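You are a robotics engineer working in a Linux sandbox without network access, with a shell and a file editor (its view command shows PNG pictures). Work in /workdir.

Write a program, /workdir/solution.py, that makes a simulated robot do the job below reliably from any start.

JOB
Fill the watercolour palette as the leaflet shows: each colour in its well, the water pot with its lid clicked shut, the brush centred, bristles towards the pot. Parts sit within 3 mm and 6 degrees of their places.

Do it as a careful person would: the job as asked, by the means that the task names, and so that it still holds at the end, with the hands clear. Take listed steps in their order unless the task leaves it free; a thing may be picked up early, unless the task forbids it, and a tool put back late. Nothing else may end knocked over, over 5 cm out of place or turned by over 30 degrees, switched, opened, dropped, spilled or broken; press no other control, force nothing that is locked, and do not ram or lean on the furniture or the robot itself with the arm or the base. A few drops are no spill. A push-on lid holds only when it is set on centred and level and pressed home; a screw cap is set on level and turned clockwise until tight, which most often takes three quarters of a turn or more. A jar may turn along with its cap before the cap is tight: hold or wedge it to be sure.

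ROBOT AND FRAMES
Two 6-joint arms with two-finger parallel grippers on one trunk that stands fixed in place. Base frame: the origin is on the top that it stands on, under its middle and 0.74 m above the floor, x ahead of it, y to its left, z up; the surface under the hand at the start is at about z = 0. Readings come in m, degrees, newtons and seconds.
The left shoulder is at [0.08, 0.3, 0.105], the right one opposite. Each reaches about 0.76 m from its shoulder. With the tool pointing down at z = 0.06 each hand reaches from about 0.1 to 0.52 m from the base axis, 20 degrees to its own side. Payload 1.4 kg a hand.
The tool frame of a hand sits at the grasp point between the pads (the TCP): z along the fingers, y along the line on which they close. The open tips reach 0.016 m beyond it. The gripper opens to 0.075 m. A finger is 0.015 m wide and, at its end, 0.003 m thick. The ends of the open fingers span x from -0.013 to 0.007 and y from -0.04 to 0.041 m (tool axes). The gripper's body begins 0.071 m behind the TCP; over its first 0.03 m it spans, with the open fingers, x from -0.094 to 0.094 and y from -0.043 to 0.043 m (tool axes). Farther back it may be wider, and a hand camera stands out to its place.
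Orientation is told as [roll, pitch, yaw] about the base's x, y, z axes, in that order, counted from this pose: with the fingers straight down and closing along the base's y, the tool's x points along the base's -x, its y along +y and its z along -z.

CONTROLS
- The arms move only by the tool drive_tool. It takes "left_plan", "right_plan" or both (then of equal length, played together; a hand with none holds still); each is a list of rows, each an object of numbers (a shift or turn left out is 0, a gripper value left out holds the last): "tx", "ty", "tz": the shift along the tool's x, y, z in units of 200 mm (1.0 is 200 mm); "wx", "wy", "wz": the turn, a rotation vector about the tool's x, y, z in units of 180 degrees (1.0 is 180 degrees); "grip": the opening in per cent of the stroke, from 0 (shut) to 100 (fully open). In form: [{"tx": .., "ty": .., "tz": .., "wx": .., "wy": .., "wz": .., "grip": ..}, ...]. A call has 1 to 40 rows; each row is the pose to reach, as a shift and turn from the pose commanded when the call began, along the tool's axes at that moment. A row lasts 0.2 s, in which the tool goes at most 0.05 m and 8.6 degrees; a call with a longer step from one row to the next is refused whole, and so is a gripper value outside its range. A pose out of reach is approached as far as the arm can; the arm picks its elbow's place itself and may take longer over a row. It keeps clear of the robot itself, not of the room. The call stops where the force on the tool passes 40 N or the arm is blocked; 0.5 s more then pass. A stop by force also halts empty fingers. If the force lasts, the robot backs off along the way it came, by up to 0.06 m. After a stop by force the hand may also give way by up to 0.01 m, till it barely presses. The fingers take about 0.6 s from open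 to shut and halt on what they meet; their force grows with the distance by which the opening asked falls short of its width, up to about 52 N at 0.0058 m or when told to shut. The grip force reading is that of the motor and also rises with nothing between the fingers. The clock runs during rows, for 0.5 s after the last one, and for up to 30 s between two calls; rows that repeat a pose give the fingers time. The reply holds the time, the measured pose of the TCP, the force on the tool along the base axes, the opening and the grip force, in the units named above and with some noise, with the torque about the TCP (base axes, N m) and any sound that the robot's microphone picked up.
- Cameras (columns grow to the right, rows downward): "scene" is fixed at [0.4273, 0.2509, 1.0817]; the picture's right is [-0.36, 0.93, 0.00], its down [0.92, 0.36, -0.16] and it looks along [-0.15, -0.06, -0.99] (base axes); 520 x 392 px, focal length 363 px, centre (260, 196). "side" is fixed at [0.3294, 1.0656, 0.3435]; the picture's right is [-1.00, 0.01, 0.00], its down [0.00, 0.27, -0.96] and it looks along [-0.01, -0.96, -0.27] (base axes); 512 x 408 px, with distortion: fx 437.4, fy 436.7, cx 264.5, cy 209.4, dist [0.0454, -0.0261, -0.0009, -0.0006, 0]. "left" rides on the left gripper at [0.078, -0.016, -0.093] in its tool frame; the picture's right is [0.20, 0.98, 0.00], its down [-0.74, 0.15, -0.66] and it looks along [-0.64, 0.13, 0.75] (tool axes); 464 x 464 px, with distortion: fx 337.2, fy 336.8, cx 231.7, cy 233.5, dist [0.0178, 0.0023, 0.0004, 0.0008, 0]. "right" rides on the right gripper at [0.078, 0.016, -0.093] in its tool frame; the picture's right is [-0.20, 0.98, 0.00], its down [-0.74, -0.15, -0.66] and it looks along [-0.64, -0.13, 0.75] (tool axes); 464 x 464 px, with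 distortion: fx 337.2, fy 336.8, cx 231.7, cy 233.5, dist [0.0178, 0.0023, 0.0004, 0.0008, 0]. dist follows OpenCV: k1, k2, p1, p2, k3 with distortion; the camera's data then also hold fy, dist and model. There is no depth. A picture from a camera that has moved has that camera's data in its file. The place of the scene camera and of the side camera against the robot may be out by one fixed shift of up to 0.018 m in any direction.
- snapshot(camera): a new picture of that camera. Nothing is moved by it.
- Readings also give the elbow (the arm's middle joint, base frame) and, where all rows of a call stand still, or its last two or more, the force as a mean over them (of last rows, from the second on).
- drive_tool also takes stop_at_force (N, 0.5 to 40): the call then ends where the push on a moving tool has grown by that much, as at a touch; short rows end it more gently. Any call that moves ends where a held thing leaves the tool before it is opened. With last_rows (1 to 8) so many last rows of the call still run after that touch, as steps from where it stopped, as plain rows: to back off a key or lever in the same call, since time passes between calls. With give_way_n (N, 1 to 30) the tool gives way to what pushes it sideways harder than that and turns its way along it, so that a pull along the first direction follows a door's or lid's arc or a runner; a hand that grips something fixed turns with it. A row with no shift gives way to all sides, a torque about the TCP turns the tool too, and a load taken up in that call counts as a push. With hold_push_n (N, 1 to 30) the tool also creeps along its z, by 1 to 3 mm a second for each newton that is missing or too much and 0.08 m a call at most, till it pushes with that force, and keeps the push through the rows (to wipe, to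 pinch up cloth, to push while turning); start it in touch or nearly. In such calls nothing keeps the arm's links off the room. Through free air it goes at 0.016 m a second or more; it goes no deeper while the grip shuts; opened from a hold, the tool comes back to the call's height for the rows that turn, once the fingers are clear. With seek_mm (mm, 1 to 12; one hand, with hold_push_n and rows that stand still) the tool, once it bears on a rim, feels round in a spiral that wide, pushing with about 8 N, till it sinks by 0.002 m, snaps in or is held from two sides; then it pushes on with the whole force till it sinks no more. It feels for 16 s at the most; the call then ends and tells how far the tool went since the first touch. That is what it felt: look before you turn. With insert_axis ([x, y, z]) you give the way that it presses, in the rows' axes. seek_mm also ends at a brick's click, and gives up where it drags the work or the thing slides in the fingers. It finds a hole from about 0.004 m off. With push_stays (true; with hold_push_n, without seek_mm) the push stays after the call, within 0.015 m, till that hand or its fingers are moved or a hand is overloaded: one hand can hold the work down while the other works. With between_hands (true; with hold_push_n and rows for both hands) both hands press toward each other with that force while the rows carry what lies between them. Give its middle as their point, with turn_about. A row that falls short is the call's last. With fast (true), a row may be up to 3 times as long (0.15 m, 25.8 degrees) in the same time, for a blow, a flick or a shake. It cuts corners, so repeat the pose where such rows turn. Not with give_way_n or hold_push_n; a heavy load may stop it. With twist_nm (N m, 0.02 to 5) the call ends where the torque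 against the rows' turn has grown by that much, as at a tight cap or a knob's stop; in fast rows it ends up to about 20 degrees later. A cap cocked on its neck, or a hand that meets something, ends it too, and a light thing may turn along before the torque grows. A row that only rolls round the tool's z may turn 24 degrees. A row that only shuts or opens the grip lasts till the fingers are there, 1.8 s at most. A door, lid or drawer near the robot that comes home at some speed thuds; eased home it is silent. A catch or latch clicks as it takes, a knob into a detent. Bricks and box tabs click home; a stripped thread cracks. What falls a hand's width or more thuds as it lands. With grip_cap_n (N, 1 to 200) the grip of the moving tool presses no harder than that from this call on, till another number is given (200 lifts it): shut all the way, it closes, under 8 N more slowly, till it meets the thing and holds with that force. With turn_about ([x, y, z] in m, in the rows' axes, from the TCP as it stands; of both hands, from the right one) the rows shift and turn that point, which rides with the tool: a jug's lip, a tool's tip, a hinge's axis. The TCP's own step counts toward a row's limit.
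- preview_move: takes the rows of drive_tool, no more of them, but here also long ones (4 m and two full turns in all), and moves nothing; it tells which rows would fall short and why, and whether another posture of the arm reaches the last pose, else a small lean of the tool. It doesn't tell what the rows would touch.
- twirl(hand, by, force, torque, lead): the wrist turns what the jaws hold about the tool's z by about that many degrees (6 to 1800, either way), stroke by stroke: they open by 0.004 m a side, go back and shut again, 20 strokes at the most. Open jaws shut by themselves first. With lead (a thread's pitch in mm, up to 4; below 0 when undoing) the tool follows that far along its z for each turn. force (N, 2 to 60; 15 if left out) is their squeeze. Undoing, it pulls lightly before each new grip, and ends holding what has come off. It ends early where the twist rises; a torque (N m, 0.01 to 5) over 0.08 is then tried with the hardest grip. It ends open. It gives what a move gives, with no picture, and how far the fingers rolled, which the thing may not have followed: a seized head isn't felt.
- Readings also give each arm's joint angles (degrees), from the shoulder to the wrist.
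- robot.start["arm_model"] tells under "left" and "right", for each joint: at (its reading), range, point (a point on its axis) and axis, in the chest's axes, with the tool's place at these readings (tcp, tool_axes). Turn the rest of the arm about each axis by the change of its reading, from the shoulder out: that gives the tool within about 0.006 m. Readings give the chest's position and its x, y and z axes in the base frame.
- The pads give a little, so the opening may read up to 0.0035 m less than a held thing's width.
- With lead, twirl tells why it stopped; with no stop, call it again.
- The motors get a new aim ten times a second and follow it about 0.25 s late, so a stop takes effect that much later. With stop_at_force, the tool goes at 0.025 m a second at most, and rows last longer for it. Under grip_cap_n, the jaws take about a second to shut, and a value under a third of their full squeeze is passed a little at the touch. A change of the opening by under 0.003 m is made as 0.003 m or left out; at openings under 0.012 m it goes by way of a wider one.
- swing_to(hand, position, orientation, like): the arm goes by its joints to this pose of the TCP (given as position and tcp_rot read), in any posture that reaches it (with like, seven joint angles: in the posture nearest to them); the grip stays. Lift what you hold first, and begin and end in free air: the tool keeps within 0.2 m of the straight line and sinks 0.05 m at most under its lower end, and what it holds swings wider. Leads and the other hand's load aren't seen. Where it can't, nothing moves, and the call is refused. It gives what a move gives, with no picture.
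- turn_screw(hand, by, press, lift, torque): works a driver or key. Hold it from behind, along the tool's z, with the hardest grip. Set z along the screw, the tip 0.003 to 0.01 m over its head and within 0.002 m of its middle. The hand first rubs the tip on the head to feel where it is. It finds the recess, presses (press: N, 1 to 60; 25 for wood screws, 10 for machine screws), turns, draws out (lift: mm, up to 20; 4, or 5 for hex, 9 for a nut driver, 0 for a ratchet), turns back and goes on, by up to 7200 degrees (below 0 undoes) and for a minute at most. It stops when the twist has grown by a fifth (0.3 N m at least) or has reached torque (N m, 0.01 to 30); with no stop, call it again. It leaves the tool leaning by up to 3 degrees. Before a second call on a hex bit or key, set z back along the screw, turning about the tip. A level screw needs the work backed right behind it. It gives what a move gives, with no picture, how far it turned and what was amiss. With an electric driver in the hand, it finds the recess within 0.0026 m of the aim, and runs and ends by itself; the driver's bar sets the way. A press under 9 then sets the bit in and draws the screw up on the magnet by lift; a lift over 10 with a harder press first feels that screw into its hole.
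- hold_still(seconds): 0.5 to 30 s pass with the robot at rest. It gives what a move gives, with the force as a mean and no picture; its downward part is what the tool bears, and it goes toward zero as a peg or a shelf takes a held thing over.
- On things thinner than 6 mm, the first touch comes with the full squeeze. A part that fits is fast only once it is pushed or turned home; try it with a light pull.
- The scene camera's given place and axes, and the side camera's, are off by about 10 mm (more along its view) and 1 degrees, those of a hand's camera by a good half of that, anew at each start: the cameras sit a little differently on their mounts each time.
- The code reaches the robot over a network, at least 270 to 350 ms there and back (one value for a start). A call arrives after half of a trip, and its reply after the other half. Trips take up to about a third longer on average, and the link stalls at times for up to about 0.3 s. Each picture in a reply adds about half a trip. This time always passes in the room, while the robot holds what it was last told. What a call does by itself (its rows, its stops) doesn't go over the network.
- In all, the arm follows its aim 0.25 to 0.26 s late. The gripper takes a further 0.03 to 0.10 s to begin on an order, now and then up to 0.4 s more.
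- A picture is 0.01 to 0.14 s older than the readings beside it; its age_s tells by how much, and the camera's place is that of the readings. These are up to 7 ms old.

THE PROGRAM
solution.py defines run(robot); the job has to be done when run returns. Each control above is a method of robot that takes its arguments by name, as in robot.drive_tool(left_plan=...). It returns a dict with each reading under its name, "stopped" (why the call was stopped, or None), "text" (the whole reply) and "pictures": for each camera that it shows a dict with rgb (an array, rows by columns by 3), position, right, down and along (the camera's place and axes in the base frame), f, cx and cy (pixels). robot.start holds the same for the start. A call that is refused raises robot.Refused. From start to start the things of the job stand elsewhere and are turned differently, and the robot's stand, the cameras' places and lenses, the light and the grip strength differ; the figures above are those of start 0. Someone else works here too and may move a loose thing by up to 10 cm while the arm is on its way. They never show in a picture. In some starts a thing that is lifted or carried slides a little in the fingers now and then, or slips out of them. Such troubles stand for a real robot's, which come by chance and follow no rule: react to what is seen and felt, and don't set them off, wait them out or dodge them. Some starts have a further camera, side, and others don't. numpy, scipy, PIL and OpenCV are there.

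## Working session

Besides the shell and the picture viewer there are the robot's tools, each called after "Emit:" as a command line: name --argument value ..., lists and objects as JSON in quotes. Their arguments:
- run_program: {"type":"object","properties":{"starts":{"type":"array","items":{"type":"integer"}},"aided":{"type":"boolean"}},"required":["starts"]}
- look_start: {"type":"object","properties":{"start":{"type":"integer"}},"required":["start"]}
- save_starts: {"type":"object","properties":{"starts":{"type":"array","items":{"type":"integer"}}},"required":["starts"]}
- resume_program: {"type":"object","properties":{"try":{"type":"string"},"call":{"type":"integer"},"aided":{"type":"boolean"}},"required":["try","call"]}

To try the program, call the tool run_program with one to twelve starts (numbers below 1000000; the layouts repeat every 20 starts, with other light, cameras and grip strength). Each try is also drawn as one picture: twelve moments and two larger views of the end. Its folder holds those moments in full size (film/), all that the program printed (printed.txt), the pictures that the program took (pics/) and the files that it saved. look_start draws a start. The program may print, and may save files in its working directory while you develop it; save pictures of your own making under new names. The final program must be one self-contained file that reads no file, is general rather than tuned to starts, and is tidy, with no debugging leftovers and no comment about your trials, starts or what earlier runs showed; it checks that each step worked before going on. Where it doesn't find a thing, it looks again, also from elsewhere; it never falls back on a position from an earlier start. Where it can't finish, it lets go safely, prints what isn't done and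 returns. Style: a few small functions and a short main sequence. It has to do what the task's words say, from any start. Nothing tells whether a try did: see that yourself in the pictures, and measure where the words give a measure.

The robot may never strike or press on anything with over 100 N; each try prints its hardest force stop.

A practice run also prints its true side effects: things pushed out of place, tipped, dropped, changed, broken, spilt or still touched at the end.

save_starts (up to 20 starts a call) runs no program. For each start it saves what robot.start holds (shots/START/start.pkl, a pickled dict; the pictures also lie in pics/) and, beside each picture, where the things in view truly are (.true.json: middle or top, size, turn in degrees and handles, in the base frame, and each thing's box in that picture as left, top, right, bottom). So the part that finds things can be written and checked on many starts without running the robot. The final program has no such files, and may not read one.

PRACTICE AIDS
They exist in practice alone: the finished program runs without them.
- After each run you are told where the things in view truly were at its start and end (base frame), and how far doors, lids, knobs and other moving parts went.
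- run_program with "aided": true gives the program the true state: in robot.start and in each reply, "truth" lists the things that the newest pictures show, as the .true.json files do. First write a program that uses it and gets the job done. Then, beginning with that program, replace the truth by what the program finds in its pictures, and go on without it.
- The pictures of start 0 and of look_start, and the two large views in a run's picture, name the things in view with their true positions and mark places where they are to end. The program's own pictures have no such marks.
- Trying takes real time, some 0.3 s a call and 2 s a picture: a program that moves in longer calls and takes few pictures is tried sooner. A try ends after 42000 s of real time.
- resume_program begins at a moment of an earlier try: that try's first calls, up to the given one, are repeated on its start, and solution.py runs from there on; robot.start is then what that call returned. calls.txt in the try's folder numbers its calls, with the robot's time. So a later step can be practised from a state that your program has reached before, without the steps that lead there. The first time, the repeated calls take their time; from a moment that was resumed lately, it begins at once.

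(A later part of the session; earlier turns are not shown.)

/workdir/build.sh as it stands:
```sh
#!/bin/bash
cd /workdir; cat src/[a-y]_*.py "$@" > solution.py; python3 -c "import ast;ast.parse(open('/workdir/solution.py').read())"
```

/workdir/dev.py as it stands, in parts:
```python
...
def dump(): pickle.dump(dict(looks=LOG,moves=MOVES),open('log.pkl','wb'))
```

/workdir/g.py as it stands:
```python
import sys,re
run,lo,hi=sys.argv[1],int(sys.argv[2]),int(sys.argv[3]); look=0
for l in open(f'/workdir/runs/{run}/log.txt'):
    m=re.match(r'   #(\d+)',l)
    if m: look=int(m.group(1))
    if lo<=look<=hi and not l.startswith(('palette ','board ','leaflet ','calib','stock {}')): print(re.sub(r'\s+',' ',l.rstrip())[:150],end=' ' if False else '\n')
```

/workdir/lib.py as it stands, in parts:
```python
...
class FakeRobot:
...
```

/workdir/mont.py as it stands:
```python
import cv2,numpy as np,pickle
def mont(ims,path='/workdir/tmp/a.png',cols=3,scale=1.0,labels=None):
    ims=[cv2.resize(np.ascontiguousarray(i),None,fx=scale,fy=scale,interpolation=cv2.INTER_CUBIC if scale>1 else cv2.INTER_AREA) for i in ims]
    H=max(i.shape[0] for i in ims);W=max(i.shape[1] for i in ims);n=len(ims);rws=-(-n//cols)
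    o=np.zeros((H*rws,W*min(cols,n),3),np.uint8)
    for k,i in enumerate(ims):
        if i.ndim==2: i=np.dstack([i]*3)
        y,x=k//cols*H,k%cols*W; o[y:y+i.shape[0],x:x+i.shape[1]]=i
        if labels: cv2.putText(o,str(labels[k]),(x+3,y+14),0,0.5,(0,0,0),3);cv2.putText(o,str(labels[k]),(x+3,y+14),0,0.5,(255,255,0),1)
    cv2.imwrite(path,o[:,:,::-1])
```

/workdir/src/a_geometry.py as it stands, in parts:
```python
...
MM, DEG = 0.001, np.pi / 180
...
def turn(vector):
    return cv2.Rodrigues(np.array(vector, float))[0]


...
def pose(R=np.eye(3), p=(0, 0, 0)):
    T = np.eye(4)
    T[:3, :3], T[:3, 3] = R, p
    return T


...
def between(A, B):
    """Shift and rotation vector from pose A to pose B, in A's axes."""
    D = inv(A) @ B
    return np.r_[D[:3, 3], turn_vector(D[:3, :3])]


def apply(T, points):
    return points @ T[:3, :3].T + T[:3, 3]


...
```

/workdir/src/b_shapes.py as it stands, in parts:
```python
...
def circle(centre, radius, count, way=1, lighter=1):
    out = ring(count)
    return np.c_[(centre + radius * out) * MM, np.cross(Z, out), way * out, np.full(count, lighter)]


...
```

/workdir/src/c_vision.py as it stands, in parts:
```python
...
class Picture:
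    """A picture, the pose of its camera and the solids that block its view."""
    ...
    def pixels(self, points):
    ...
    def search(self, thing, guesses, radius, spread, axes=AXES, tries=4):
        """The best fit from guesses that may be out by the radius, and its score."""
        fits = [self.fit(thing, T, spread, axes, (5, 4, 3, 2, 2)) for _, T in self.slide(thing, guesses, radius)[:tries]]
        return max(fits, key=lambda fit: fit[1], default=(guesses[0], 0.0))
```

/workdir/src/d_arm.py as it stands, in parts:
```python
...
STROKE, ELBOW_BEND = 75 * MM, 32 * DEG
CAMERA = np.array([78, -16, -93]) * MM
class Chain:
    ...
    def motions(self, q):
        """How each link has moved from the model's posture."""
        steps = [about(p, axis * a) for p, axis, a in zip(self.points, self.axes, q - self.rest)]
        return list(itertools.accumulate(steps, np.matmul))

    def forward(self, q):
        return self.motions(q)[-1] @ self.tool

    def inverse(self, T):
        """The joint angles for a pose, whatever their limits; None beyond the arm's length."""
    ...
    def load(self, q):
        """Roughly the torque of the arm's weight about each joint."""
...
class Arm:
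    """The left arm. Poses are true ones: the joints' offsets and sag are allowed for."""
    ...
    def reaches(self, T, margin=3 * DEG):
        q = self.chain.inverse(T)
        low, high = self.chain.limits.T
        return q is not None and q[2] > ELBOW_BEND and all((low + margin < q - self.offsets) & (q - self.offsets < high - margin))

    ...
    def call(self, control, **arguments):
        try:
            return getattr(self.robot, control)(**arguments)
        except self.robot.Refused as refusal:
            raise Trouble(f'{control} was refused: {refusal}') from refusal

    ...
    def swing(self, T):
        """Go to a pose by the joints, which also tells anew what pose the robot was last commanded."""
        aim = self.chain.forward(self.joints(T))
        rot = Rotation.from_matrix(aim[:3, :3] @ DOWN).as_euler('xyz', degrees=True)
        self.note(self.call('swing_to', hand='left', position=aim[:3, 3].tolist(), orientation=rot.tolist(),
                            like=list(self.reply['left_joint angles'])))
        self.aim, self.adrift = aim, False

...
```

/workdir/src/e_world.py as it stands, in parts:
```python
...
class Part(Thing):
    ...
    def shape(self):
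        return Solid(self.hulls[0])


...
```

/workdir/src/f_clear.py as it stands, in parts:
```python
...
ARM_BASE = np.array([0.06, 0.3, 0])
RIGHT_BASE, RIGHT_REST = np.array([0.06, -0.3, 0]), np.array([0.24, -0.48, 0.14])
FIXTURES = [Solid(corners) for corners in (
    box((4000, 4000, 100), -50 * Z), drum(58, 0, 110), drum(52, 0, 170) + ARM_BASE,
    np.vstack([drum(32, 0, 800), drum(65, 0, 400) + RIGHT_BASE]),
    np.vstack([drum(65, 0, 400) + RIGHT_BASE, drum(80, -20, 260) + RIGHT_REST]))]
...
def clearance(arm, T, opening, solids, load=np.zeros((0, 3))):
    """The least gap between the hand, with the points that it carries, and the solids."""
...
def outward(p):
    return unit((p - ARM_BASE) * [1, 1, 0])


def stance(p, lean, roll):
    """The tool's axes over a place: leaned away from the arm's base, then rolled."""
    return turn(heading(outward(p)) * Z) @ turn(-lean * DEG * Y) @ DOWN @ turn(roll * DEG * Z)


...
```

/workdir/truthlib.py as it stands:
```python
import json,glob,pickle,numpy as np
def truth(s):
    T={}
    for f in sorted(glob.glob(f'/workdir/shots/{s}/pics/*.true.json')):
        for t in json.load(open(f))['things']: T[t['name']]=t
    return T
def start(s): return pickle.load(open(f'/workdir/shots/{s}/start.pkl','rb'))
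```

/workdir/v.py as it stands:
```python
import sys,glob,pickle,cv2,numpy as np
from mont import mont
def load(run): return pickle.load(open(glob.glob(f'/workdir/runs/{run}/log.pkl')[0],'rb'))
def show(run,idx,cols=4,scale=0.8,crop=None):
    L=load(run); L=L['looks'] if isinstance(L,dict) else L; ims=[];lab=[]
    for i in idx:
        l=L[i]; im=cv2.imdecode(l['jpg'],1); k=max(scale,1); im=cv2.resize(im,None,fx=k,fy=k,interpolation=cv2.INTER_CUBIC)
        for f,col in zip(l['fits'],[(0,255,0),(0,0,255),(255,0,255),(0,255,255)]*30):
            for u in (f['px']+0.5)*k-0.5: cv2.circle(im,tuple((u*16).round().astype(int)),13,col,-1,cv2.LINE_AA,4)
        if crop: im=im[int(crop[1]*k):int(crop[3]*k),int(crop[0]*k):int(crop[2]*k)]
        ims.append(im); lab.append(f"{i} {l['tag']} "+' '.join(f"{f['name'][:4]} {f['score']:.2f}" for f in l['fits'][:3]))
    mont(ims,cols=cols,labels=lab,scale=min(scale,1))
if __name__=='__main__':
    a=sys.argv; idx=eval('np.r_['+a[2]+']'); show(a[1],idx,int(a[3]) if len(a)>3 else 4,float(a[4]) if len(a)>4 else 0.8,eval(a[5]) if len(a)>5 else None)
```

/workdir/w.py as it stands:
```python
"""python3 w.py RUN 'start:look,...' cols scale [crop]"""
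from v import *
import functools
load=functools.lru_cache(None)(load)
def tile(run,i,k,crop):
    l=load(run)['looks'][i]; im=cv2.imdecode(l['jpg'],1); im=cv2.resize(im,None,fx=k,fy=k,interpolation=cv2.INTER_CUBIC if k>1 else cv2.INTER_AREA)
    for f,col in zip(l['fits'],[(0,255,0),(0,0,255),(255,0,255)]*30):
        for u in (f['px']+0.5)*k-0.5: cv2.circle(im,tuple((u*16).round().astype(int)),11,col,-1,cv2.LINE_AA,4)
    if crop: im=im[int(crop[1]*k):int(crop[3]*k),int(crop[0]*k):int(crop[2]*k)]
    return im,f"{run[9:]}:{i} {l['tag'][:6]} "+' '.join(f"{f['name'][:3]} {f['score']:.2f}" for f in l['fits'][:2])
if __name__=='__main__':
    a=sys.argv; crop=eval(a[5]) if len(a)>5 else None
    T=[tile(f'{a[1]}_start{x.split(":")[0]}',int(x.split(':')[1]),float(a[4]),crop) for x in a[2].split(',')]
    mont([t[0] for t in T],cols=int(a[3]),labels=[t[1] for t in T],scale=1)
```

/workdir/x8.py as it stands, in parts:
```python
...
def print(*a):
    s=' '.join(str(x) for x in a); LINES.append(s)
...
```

```bash
cd /workdir && python3 g.py 016_start0 156 175 | cut -c1-110; python3 g.py 016_start6 208 217 | cut -c1-130
```

```text
 #156 check_palette palette 0.68 [ 0.6 0.4 0.6 -0. 0.1 -0. ]
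 #156 sees lid 0.62 [-1. 0.8 0.3 0.9 -0.2 0. ] in palette [-1. 0.8 0.3]
 mismatch 1.0
home? lid [-1. 0.8 0.3 0.9 -0.2 0. ]
 #157 sees lid 0.63 [ 0.5 0.2 0.9 -3.7 0.5 -0. ] in palette [-0.6 1. 1.2]
 mismatch 1.3
press 8 [-0.2, -0.1, 6.1]
press 13 [0.5, 0.2, 10.5]
press 18 [0.3, 0.1, 14.1]
press 23 [1.2, -0.8, 18.6]
 SOUND snap 1278.0
press 28 [1.6, -0.9, 23.8] snap
== lid True t 1285.5 cpu 204 (array([-0.3, -0.2, -0. ]), 0, -10.0)
take brush 1.0
 #158 sees brush 0.63 [-11.5 3.1 -0.7 -0.3 -6.6 -1.8]
 mismatch 0.3
attempt: the brush lies otherwise than it seemed
take brush 0.9
 #159 sees brush 0.83 [-1.9 -0.2 -5.1 0. 2. -0.3]
 mismatch 0.3
 #160 sees brush 0.80 [ 0.1 -0.5 -0.2 -0. 0.3 0. ]
 mismatch 1.4
 #161 sees brush 0.76 [-0.2 0.1 -0.1 0. 0. 0. ]
 mismatch 1.8
 #162 check_held brush 0.88 [ 0.3 -0.1 0.3 0. 0.8 0. ]
way in 0.5
 #163 check_held brush 0.84 [-0. -0.1 0. 0. 0.1 0. ]
 #163 check_palette palette 0.59 [ 1.9 0.5 -0.4 -0.2 -0. -0. ]
 #164 check_held brush 0.71 [ 0.3 0.1 -0.8 -0. -1.8 -0. ] in palette [-0.7 0.3 16. ]
 #164 check_palette palette 0.60 [-1.3 -0.2 0.3 -0.1 0.1 0.3]
 height 1.0
attempt: the brush does not sit in its place
take brush 10.0
 #167 sees brush 0.67 [-1.4 0.3 -0.2 0. -0.1 0.1] in palette [0.4 0.8 0.6]
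 mismatch 0.6
 #168 sees brush 0.57 [0.1 0.2 0.1 0. 0. 0. ] in palette [0.4 0.9 0.7]
 mismatch 2.1
 #169 sees brush 0.44 [-0.4 -0.4 0.4 0. -0.1 0.2] in palette [-0. 0.5 1.2]
 mismatch 2.4
attempt: the brush is not where it was
stock {'brush': 5.2}
take brush 10.0
 #171 sees brush 0.66 [-0.1 0.8 1.2 0. 1. 0.5] in palette [-0.6 0.8 0.8]
 mismatch 0.5
 #172 sees brush 0.50 [ 0.8 -0.8 0.2 0. -0.2 0. ] in palette [0.1 0. 1. ]
 mismatch 2.1
 #173 sees brush 0.43 [ 0.3 0.4 -0.1 -0. 0. -0.1] in palette [0.4 0.5 0.9]
 mismatch 2.3
attempt: the brush is not where it was
stock {'brush': 4.1}
take brush 10.0
 #175 sees brush 0.68 [-0.3 0.9 0. 0. -0.2 -0.1] in palette [-0.5 0.8 0.7]
 mismatch 0.4
 #208 check_held brush 0.78 [-1.8 0.3 -0.3 -0. -0.5 -0.2] in palette [-1.6 1.1 20.2]
way in 28.6
 #209 check_held brush 0.83 [-0.3 0.1 -0.2 0. -0.1 0. ]
 #209 check_palette palette 0.78 [-0.4 -0. 0.7 -0. 0.1 -0. ]
 #210 check_held brush 0.79 [-0.5 0. -0.2 -0. 0.2 0.1] in palette [ 0.5 -1. 16.7]
 #210 check_palette palette 0.76 [ 0. -0.2 -0.1 0.1 -0.1 -0. ]
 height -0.8
attempt: the brush does not sit in its place
take brush 39.5
 #213 sees brush 0.79 [ 2.9 0.4 0.9 0. -0.8 -0.1] in palette [ 2. 0.6 -0.1]
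 mismatch 1.2
 #214 sees brush 0.71 [-0.7 -0.8 -0.1 -0. -0.1 0.2] in palette [ 1.2 -0.2 -0.2]
 mismatch 1.3
 #215 sees brush 0.66 [ 0.2 -0.1 0.5 -0. 0.3 0. ] in palette [ 1.5 -0.3 0.3]
 mismatch 1.5
 #216 sees brush 0.69 [ 0.4 0.3 -0.1 -0. -0.1 -0.1] in palette [ 1.8 -0. 0.3]
 mismatch 0.9
attempt: the brush is not between the fingers
 STOPPED drive_tool stopped in row 4 (left hand): the held thing left the tool; the commanded pose is now the measured one
take_stock: stopped in row 4 (left hand): the held thing left the tool; the commanded pose is now the measured one
attempt: the brush was not found
stock {'brush': 4.7}
take brush 39.9
```

```bash
cd /workdir && python3 w.py 016 '0:158,0:164,0:169,0:170,6:160,6:214,6:215,6:216' 4 0.85
```

```text
(no output)
```

View /workdir/tmp/a.png

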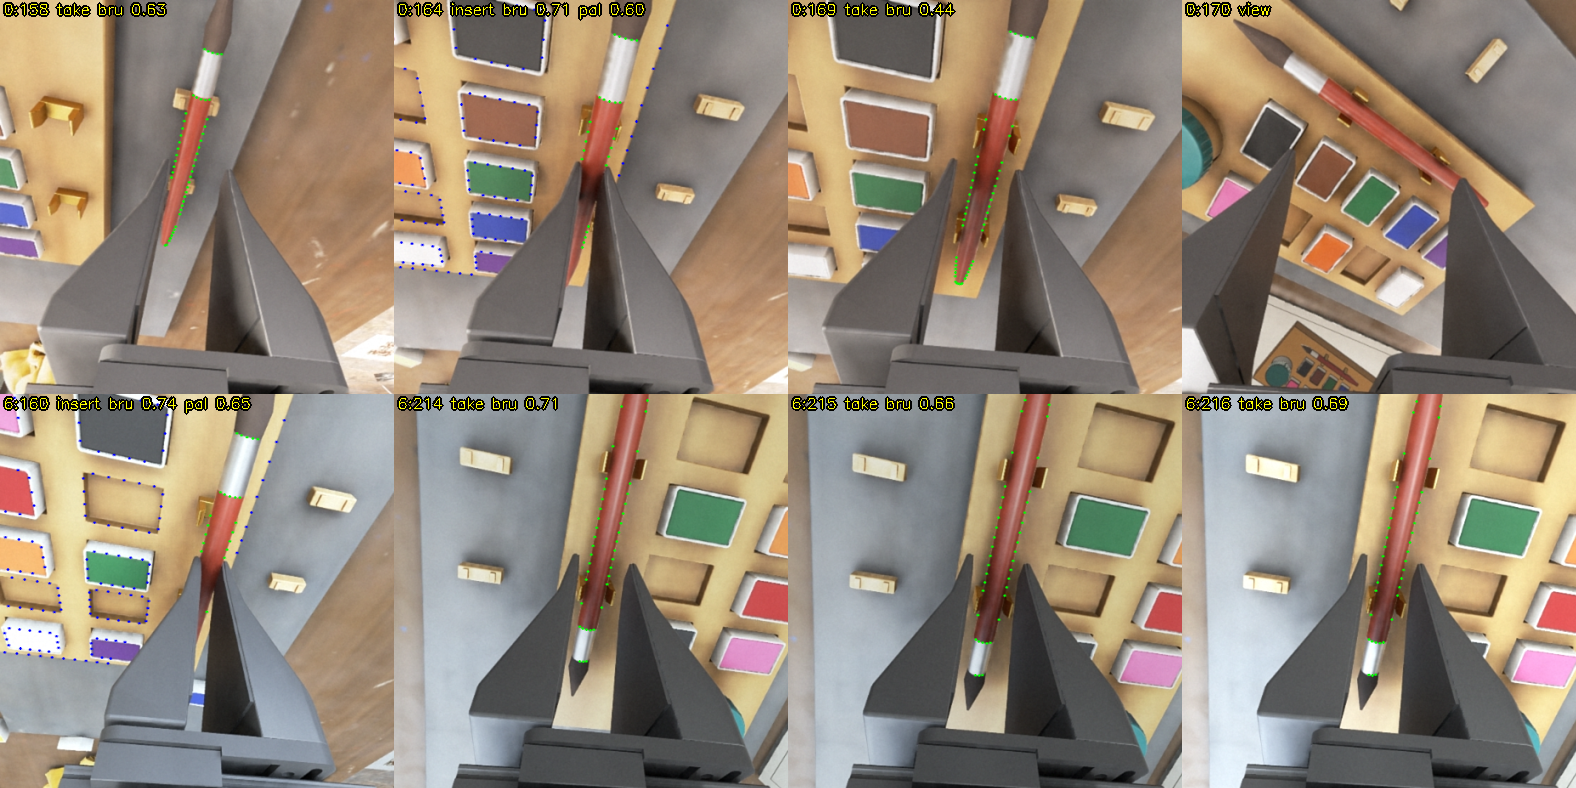

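```bash
cd /workdir && cp -r src old/src_016 && cat > x10.py <<'E'
import pickle
def run(robot):
    arm=Arm(robot); rng=np.random.default_rng(1); out=[]
    arm.call('swing_to', hand='right', position=RIGHT_REST.tolist(), orientation=[0, -5, -45])
    p=np.array([0.3,0.3,0.17]); arm.swing(pose(stance(p,0,0),p))
    n=0
    while n<500:
        r=rng.uniform(0.07,0.22) if n<300 else rng.uniform(0.2,0.5)
        b=rng.uniform(-110,40) if n<300 else rng.uniform(-110,-55)
        lean,side,roll=rng.uniform(-35,35),rng.uniform(-20,20),rng.uniform(-115,115)
        p=ARM_BASE+r*turn(b*DEG*Z)@X
        R=turn(side*DEG*outward(p))@stance(p,lean,roll)
        Ts=[pose(R,p+z*Z) for z in np.arange(0.12,0.015,-0.01)]
        Ts=[T for T in Ts if arm.reaches(T,1*DEG)]
        if len(Ts)<3: continue
        q=arm.chain.inverse(Ts[0]); q0=arm.chain.inverse(arm.aim)
        hub=np.r_[q[0],np.radians([10,90,70,90]),q[5]]
        way=[arm.chain.forward(q0+(hub-q0)*f) for f in np.linspace(0,1,7)[1:]]+[arm.chain.forward(hub+(q-hub)*f) for f in np.linspace(0,1,7)[1:-1]]
        rows=[dict(zip(('tx','ty','tz','wx','wy','wz'),(between(arm.aim,T)/np.repeat([0.2,np.pi],3)).tolist())) for T in way+Ts]
        try: rep=robot.preview_move(left_plan=rows); text=rep['text']
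        except robot.Refused as e: text='REFUSED '+str(e)
        out.append(dict(Ts=way+Ts,text=text,n=len(way))); n+=1
    pickle.dump(out,open('prev.pkl','wb'))
    print(np.degrees(arm.chain.limits).round(0).tolist())
    for o in out[:3]: print(o['text'][:500])
E
./build.sh x10.py
```

```text
(no output)
```

Emit:
run_program --starts '[14]' --aided true

```text
start 14: the program ran to its end; ended at 167 s after 502 calls; force stops 0; side effects: none; picture: runs/017_start14/film.png
truly, at the start (base frame, m): beech palette middle [0.375, 0.163, 0.028], turned -135.0 degrees; white watercolour pan middle [0.228, 0.001, 0.016], turned -100.0 degrees; yellow watercolour pan middle [0.49, 0.316, 0.016], turned -167.0 degrees; orange watercolour pan middle [0.143, -0.02, 0.016], turned -69.0 degrees; red watercolour pan middle [0.687, 0.329, 0.007], turned -123.0 degrees; pink watercolour pan middle [0.397, 0.38, 0.016], turned -9.0 degrees; purple watercolour pan middle [0.203, 0.098, 0.016], turned -86.0 degrees; blue watercolour pan middle [0.515, 0.46, 0.016], turned -138.0 degrees; green watercolour pan middle [0.097, 0.152, 0.007], turned -178.0 degrees; brown watercolour pan middle [0.569, 0.385, 0.016], turned 24.0 degrees; black watercolour pan middle [0.415, 0.025, 0.011], turned -44.0 degrees; steel water pot middle [0.311, -0.033, 0.027], turned 19.0 degrees; wash brush middle [0.288, 0.247, 0.022], turned -135.0 degrees; teal pot lid middle [0.262, -0.105, 0.015], turned 165.0 degrees; watercolour board middle [0.361, 0.177, 0.009], turned -135.0 degrees; red hand wheel middle [0.349, 0.361, -0.179], turned -45.0 degrees
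truly, at the end (base frame, m): beech palette middle [0.375, 0.163, 0.028], turned -135.0 degrees; white watercolour pan middle [0.228, 0.001, 0.016], turned -100.0 degrees; yellow watercolour pan middle [0.49, 0.316, 0.016], turned -167.0 degrees; orange watercolour pan middle [0.143, -0.02, 0.016], turned -69.0 degrees; red watercolour pan middle [0.687, 0.329, 0.007], turned -123.0 degrees; pink watercolour pan middle [0.397, 0.38, 0.016], turned -9.0 degrees; purple watercolour pan middle [0.203, 0.098, 0.016], turned -86.0 degrees; blue watercolour pan middle [0.515, 0.46, 0.016], turned -138.0 degrees; green watercolour pan middle [0.097, 0.152, 0.007], turned -178.0 degrees; brown watercolour pan middle [0.569, 0.385, 0.016], turned 24.0 degrees; black watercolour pan middle [0.415, 0.025, 0.011], turned -44.0 degrees; steel water pot middle [0.311, -0.033, 0.027], turned 19.0 degrees; wash brush middle [0.288, 0.247, 0.022], turned -135.0 degrees; teal pot lid middle [0.262, -0.105, 0.015], turned 165.0 degrees; watercolour board middle [0.361, 0.177, 0.009], turned -135.0 degrees; red hand wheel middle [0.349, 0.361, -0.179], turned -45.0 degrees
[[-148.0, 173.0], [-88.0, 118.0], [2.0, 175.0], [-88.0, 88.0], [2.0, 178.0], [-118.0, 118.0]]
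every row is in reach
every row is in reach
every row is in reach
```

```bash
cd /workdir && python3 - <<'E'
import pickle,collections,re
o=pickle.load(open('runs/017_start14/prev.pkl','rb'))
c=collections.Counter(re.sub(r'[\d.]+','N',x['text'])[:260] for x in o)
for k,v in c.most_common(6): print(v,k)
print([x['text'] for x in o if 'body' in x['text']][:3])
E
```

```text
218 every row is in reach
25 left hand would fall short: row N, N, N, N, N, N, N, N, N, N, N, N, N, N, N, N, N (row N: the arm would meet the robot's body; short by N m and N degrees; no clear posture reaches the last pose from here)
20 left hand would fall short: row N, N, N, N, N, N, N, N, N, N, N (row N: the arm would meet the robot's body; short by N m and N degrees; no clear posture reaches the last pose from here)
13 left hand would fall short: row N, N, N, N, N (row N: the arm would meet the robot's body; short by N m and N degrees; no clear posture reaches the last pose from here)
13 left hand would fall short: row N, N, N, N, N, N, N, N, N, N (row N: the arm would meet the robot's body; short by N m and N degrees; no clear posture reaches the last pose from here)
11 left hand would fall short: row N, N, N, N, N, N, N, N, N, N, N, N, N, N, N, N, N, N (row N: the arm would meet the robot's body; short by N m and N degrees; no clear posture reaches the last pose from here)
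["left hand would fall short: row 17, 18, 19, 20, 21, 22 (row 17: the arm would meet the robot's body; short by 0.006 m and 0.0 degrees; no clear posture reaches the last pose from here; it does with the tool turned by [-4.0, 29.0, 4.0] degrees about the base axes)", "left hand would fall short: row 6, 7, 8 (row 6: the arm would meet the robot's body; short by 0.033 m and 10.0 degrees; another posture of the arm reaches the last pose)", "left hand would fall short: row 6, 7, 8, 9, 10, 11, 12, 13, 14, 15, 16, 17, 18, 19, 20, 21, 22 (row 6: the arm would meet the robot's body; short by 0.095 m and 19.0 degrees; no clear posture reaches the last pose from here; it does with the tool turned by [15.0, 26.0, -1.0] degrees about the base axes)"]
```

```bash
cd /workdir && cat > t32.py <<'E'
from lib import *
import re
arm=Arm(FakeRobot(14))
o=pickle.load(open('runs/017_start14/prev.pkl','rb'))
D=[]
for k,x in enumerate(o):
    m=re.search(r'fall short: row ([\d, ]+) \(row \d+: ([^;]*)',x['text'])
    bad=[int(i)-1 for i in m.group(1).split(',')] if m else []
    if m and 'body' not in m.group(2): continue
    for i,T in enumerate(x['Ts']):
        if i<6: continue
        if i not in bad: D.append((T,0,k))
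        elif i-1 not in bad: D.append((T,1,k))
if __name__=='__main__':
    print(len(D),sum(d[1] for d in D))
    import matplotlib; matplotlib.use('Agg'); import matplotlib.pyplot as plt
    fig,ax=plt.subplots(2,3,figsize=(16,10))
    lab=np.array([d[1] for d in D]); col=np.where(lab,'r','g'); sz=np.where(lab,14,3)
    cam=np.array([apply(d[0],CAMERA) for d in D]); tcp=np.array([d[0][:3,3] for d in D]); wr=np.array([apply(d[0]@inv(arm.chain.tool),arm.chain.wrist) for d in D])
    near=norm(tcp[:,:2]-ARM_BASE[:2],axis=1)<0.2
    for j,(P,name) in enumerate(((cam,'cam'),(tcp,'tcp'),(wr,'wrist'))):
        ax[0,j].scatter(norm(P[:,:2]-ARM_BASE[:2],axis=1),P[:,2],c=col,s=sz); ax[0,j].set_xlim(0,0.25); ax[0,j].set_title(name+' r_base z')
        ax[1,j].scatter(P[:,0],P[:,1],c=col,s=sz); ax[1,j].set_aspect('equal'); ax[1,j].set_title(name)
    plt.tight_layout(); plt.savefig('tmp/a.png',dpi=90)
E
python3 t32.py
```

```text
4678 173Traceback (most recent call last):
  File "/workdir/t32.py", line 16, in <module>
    import matplotlib; matplotlib.use('Agg'); import matplotlib.pyplot as plt
    ^^^^^^^^^^^^^^^^^
ModuleNotFoundError: No module named 'matplotlib'
```

```bash
cd /workdir && cat > plot.py <<'E'
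import cv2,numpy as np
def scatter(x,y,lab,xr,yr,title='',S=480):
    im=np.full((S,S,3),255,np.uint8); f=lambda a,b:(int((a-xr[0])/(xr[1]-xr[0])*S),int(S-(b-yr[0])/(yr[1]-yr[0])*S))
    for g in np.arange(-1,1,0.05):
        cv2.line(im,f(g,yr[0]),f(g,yr[1]),(225,)*3); cv2.line(im,f(xr[0],g),f(xr[1],g),(225,)*3)
        cv2.putText(im,f'{g:.2f}',(f(g,0)[0],S-3),0,0.33,(0,0,0)); cv2.putText(im,f'{g:.2f}',(0,f(0,g)[1]),0,0.33,(0,0,0))
    for a,b,l in sorted(zip(x,y,lab),key=lambda t:t[2]): cv2.circle(im,f(a,b),3 if l else 1,(230,0,0) if l else (0,160,0),-1)
    cv2.putText(im,title,(60,14),0,0.5,(0,0,0)); return im
E
cat > t33.py <<'E'
from t32 import *
from plot import scatter
lab=np.array([d[1] for d in D])
cam=np.array([apply(d[0],CAMERA) for d in D]); tcp=np.array([d[0][:3,3] for d in D]); wr=np.array([apply(d[0]@inv(arm.chain.tool),arm.chain.wrist) for d in D])
ims=[scatter(norm(P[:,:2]-ARM_BASE[:2],axis=1),P[:,2],lab,(0,0.35),(0,0.35),n) for P,n in((cam,'cam r z'),(tcp,'tcp'),(wr,'wrist'))]+[scatter(P[:,0],P[:,1],lab,(-0.15,0.45),(-0.2,0.4),n) for P,n in((cam,'cam xy'),(tcp,'tcp'),(wr,'wrist'))]
mont(ims,cols=3)
print(apply(inv(arm.chain.tool),arm.chain.wrist),arm.chain.points)
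E
python3 t33.py
```

```text
[-0.04  0.   -0.17] [[0.06 0.3  0.06]
 [0.08 0.3  0.11]
 [0.19 0.3  0.34]
 [0.45 0.3  0.34]
 [0.48 0.3  0.27]
 [0.44 0.3  0.24]]
```

View /workdir/tmp/a.png

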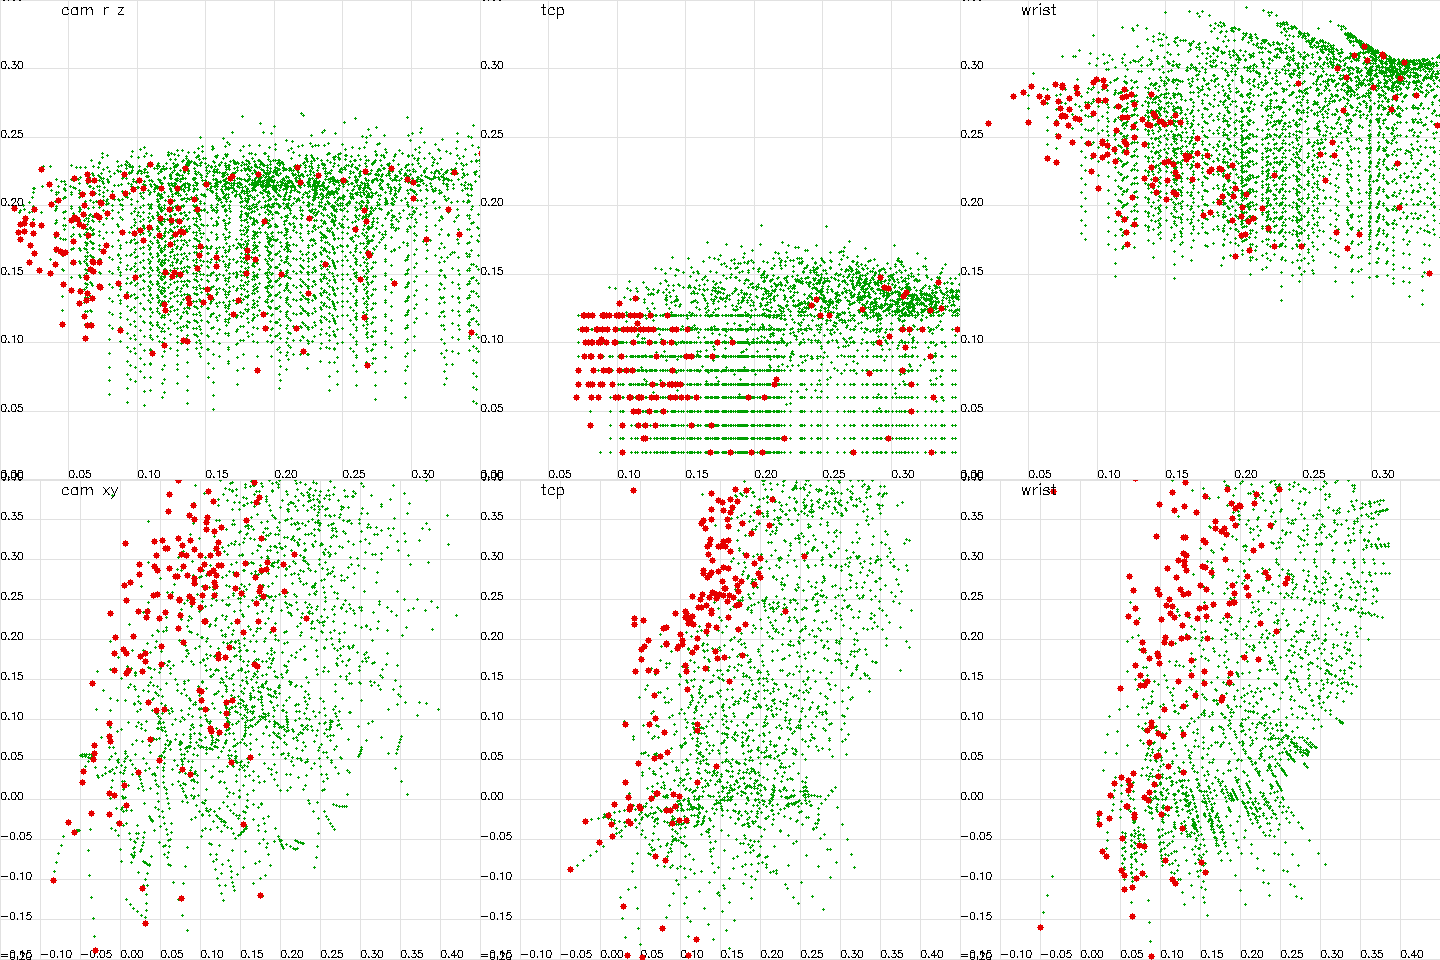

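```bash
cd /workdir && cat > t34.py <<'E'
from t32 import *
np.set_printoptions(precision=0)
for T,l,k in D:
    cam=apply(T,CAMERA); wr=apply(T@inv(arm.chain.tool),arm.chain.wrist)
    rc=norm(cam[:2]-ARM_BASE[:2])
    if l and rc>0.085 and norm(wr[:2])>0.13 and T[2,3]<0.105:
        q=np.degrees(arm.chain.inverse(T))
        print(k,'tcp',(T[:3,3]*1000).round(),'cam',(cam*1000).round(),round(rc*1000),'wr',(wr*1000).round(),'q',q.round(), round(clearance(arm,T,STROKE,FIXTURES)*1000))
E
python3 t34.py
```

```text
3 tcp [ 60. 162.  70.] cam [  9. 183. 179.] 128 wr [129. 117. 221.] q [ 69. -12. 132.  71.  81.  33.] 41
9 tcp [182. 219.  70.] cam [177. 327. 128.] 120 wr [149. 240. 238.] q [ 34. -45. 145.  62.  77. -68.] 9
16 tcp [109. 138.  40.] cam [173. 223. 101.] 137 wr [ 87. 177. 206.] q [ 78. -40. 151.  49.  81. -68.] 13
17 tcp [137. 319. 100.] cam [144. 264. 209.] 92 wr [221. 382. 236.] q [-27. -12. 129.  87.  91.  28.] -2
20 tcp [178. 180.  20.] cam [169. 279.  92.] 111 wr [ 97. 184. 171.] q [ 73. -39. 159.  39. 106. -48.] -12
39 tcp [155. 179.  40.] cam [175. 266. 124.] 120 wr [ 79. 186. 194.] q [ 80. -42. 154.  51. 103. -57.] 11
43 tcp [139. 351.  80.] cam [218. 307. 162.] 158 wr [178. 426. 230.] q [-47. -13. 132.  85.  96.  69.] -1
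45 tcp [146. 251. 100.] cam [177. 287. 213.] 118 wr [100. 171. 245.] q [ 73. -26. 136.  86. 101. -59.] -7
47 tcp [109. 227.  90.] cam [ 52. 169. 181.] 131 wr [188. 158. 226.] q [ 48.  -8. 129.  87.  97.  50.] -1
48 tcp [103. 199.  60.] cam [105. 223. 180.] 90 wr [104.  80. 184.] q [ 79.   4. 128.  77.  93. -20.] 19
54 tcp [132. 340. 100.] cam [157. 296. 211.] 97 wr [ 69. 403. 247.] q [-85. -37. 140.  85.  74.  33.] -32
55 tcp [ 45. 161.  70.] cam [-34. 146. 162.] 181 wr [ 78. 197. 235.] q [ 80. -43. 145.  68.  92.  91.] 2
64 tcp [136. 281.  70.] cam [192. 213. 155.] 158 wr [238. 343. 195.] q [-14.  -4. 135.  85.  91.  64.] -15
69 tcp [160. 351. 100.] cam [184. 289. 203.] 124 wr [138. 412. 259.] q [-55. -30. 134.  79.  83.  46.] -5
70 tcp [145. 185.  70.] cam [102. 125. 168.] 180 wr [157. 240. 233.] q [ 32. -40. 144.  68.  87.  85.] 7
75 tcp [165. 365. 100.] cam [179. 255. 151.] 128 wr [132. 328. 265.] q [-22. -53. 141.  73. 111.  72.] -16
84 tcp [108. 161.  60.] cam [ 35. 122. 150.] 179 wr [155. 145. 225.] q [ 58. -16. 134.  69.  93.  66.] 34
120 tcp [110. 220.  80.] cam [ 52. 191. 184.] 109 wr [178. 128. 208.] q [ 55.  -2. 128.  83.  96.  31.] 20
136 tcp [169. 276. 100.] cam [ 73. 215. 144.] 86 wr [109. 289. 261.] q [ 13. -65. 144.  69. 101.  43.] -13
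156 tcp [107. 169. 100.] cam [ 17. 205. 175.] 105 wr [130. 256. 246.] q [ 32. -55. 146.  64.  68.  34.] -5
157 tcp [194. 295. 100.] cam [168. 397. 164.] 145 wr [131. 298. 260.] q [  2. -55. 142.  73.  75. -98.] -10
161 tcp [256. 304.  60.] cam [146. 282. 109.] 88 wr [199. 369. 209.] q [-26. -33. 148.  39.  61.   2.] 14
170 tcp [117. 219.  60.] cam [107. 113. 121.] 192 wr [205. 179. 202.] q [ 40.  -4. 133.  85.  96.  90.] 5
179 tcp [129. 283.  70.] cam [123. 177. 132.] 138 wr [193. 258. 228.] q [ 18. -23. 138.  85. 106.  80.] -22
181 tcp [ 79. 214. 100.] cam [-12. 233. 180.] 98 wr [ 76. 155. 262.] q [ 84. -26. 131.  84. 104.  47.] 5
186 tcp [171. 269.  50.] cam [168. 169. 121.] 170 wr [208. 266. 218.] q [ 13. -22. 140.  73. 103.  83.] 11
191 tcp [162. 148.  20.] cam [233. 227.  80.] 188 wr [134. 203. 181.] q [  53.  -39.  156.   45.   72. -102.] -11
207 tcp [132. 164.  90.] cam [174. 261. 151.] 120 wr [ 60. 230. 232.] q [ 90. -62. 151.  59. 102. -63.] 8
212 tcp [ 56. 191.  60.] cam [ 11. 162. 170.] 146 wr [129.  82. 170.] q [ 72.   9. 128.  80.  86.  35.] 18
223 tcp [ 99. 191.  60.] cam [ 28. 160. 155.] 144 wr [155. 160. 219.] q [ 56. -18. 136.  73.  92.  55.] 13
225 tcp [189. 333.  70.] cam [110. 385. 148.] 99 wr [181. 300. 239.] q [ -0. -39. 143.  65.  89. -52.] 4
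235 tcp [169. 388.  70.] cam [ 80. 447. 130.] 148 wr [131. 367. 236.] q [-43. -46. 145.  68.  72. -94.] 4
247 tcp [129. 257.  60.] cam [171. 167. 131.] 174 wr [236. 279. 193.] q [  7.  -5. 136.  85.  93.  80.] -12
265 tcp [140. 234.  40.] cam [206. 261. 139.] 151 wr [177. 124. 167.] q [ 56.   5. 132.  78.  86. -66.] 4
269 tcp [129. 287.  60.] cam [174. 378. 129.] 138 wr [191. 268. 220.] q [ 14. -22. 140.  86.  76. -96.] -24
271 tcp [ 83. 216.  70.] cam [ -7. 162. 133.] 153 wr [105. 114. 207.] q [ 76.  -4. 131.  86. 105.  72.] -4
278 tcp [201. 302.  80.] cam [116. 373. 134.] 92 wr [154. 291. 245.] q [  5. -51. 145.  61.  83. -53.] 3
284 tcp [139. 284.  70.] cam [171. 371. 150.] 132 wr [211. 255. 224.] q [ 16. -17. 136.  85.  78. -81.] -14
286 tcp [151. 316. 100.] cam [171. 245. 197.] 124 wr [219. 370. 249.] q [-24. -16. 129.  86.  94.  47.] 1
292 tcp [177. 273.  40.] cam [123. 182. 102.] 134 wr [193. 246. 209.] q [ 22. -27. 144.  65. 110.  65.] 5
299 tcp [ 43. 219.  80.] cam [ -6. 203. 191.] 117 wr [ 89.  97. 192.] q [ 82.   1. 130.  84.  88.  31.] -5
301 tcp [122.  87.  30.] cam [133. 108. 150.] 206 wr [129. -35. 151.] q [ 78.  31. 100.  80.  90. -23.] -14
312 tcp [  35. -194.   50.] cam [  77. -123.  140.] 423 wr [ -50. -159.  196.] q [103.  44.  66.  56. 109. -59.] -57
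316 tcp [  78. -160.   50.] cam [  32. -154.  163.] 455 wr [152. -78. 182.] q [ 76.  24. 102.  31.  73.  99.] -49
349 tcp [ 111. -195.   30.] cam [ 176. -119.  102.] 435 wr [  65. -146.  188.] q [ 89.  35.  83.  39.  91. -70.] -60
383 tcp [108. -25.  20.] cam [23. 35. 84.] 268 wr [129.  34. 180.] q [ 76.  -0. 133.  19.  89.  48.] -31
409 tcp [  53. -197.   50.] cam [ -30. -189.  139.] 497 wr [  89. -196.  218.] q [87. 58. 36. 83. 92. 73.] -60
417 tcp [ 121. -174.   50.] cam [  28. -110.   97.] 412 wr [ 120. -105.  207.] q [82. 24. 97. 25. 98. 50.] -42
423 tcp [ 89. -13.  50.] cam [ 88.  32. 164.] 269 wr [157. -91. 188.] q [76. 37. 79. 81. 74.  0.] -10
490 tcp [99.  5. 30.] cam [ 79.  38. 146.] 263 wr [115. -99. 166.] q [82. 40. 80. 82. 89.  0.] -22
```

```bash
cd /workdir && ls shots/14/pics shots/0/pics | head -30; python3 - <<'E'
from lib import *
ims=[]
for n in (0,14):
    s=start(n)['pictures']
    for c in ('scene','side'):
        if c in s:
            p=Picture(s[c]); u=p.pixels(np.array([0.05,0.15,0.1])).astype(int); h=130
            x0,y0=np.clip(u-h,0,[s[c]['rgb'].shape[1]-2*h,s[c]['rgb'].shape[0]-2*h])
            ims.append(s[c]['rgb'][y0:y0+2*h,x0:x0+2*h])
mont(ims,cols=4,scale=1.7)
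E
```

```text
shots/0/pics:
000_left.json
000_left.png
000_left.true.json
000_right.json
000_right.png
000_right.true.json
000_scene.json
000_scene.png
000_scene.true.json
000_side.json
000_side.png
000_side.true.json

shots/14/pics:
000_left.json
000_left.png
000_left.true.json
000_right.json
000_right.png
000_right.true.json
000_scene.json
000_scene.png
000_scene.true.json
000_side.json
000_side.png
000_side.true.json
```

View /workdir/tmp/a.png

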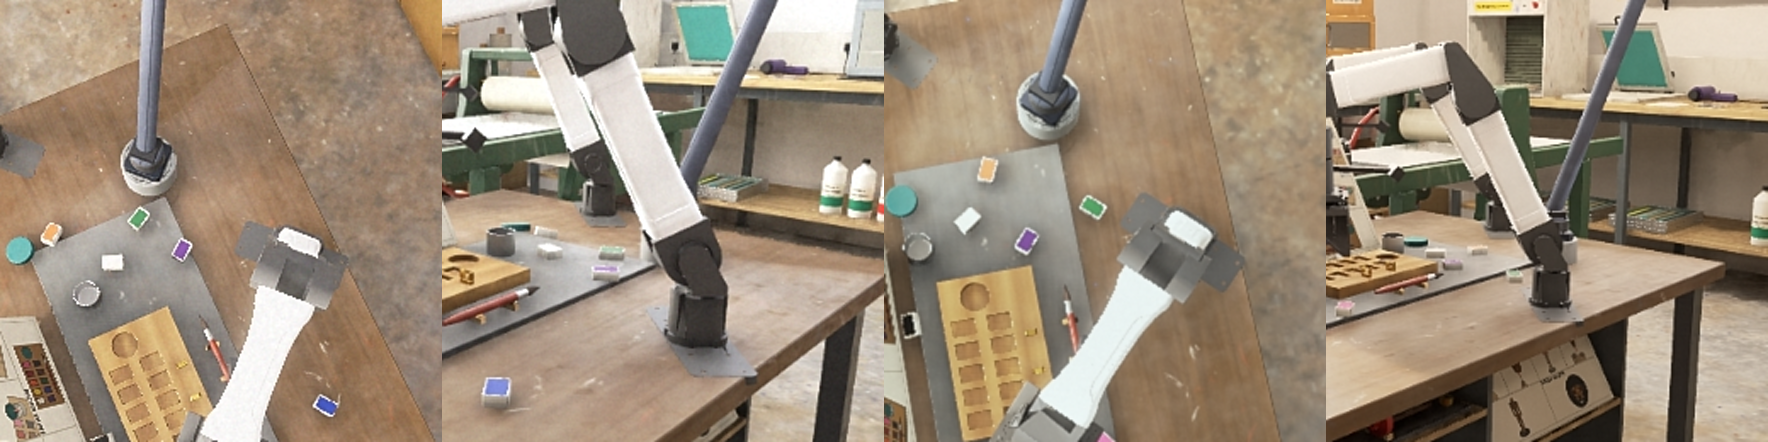

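```bash
cd /workdir && cat > t35.py <<'E'
from t32 import *
from plot import scatter
ims=[]
Q=np.array([arm.chain.inverse(d[0]) for d in D]); lab=np.array([d[1] for d in D])
cam=np.array([apply(inv(arm.chain.motions(q)[0])@d[0],CAMERA)-ARM_BASE for d,q in zip(D,Q)])
tcp=np.array([apply(inv(arm.chain.motions(q)[0])@d[0],np.zeros(3))-ARM_BASE for d,q in zip(D,Q)])
kk=np.array([d[2] for d in D])
for lo,hi in((-120,-60),(-60,-20),(-20,20),(20,60),(60,120)):
    m=(np.degrees(Q[:,5])>lo)&(np.degrees(Q[:,5])<hi)&(kk<300)
    ims.append(scatter(cam[m,0],cam[m,2],lab[m],(-0.02,0.25),(0.0,0.27),f'cam u z roll {lo}..{hi}',380))
for lo,hi in((-120,-60),(-60,-20),(-20,20),(20,60),(60,120)):
    m=(np.degrees(Q[:,5])>lo)&(np.degrees(Q[:,5])<hi)&(kk<300)
    ims.append(scatter(Q[m,2]/10,Q[m,3]/10,lab[m],(0.18,0.31),(0.03,0.16),f'q3 q4 roll {lo}..{hi}',380))
mont(ims,cols=5)
E
python3 t35.py
```

```text
(no output)
```

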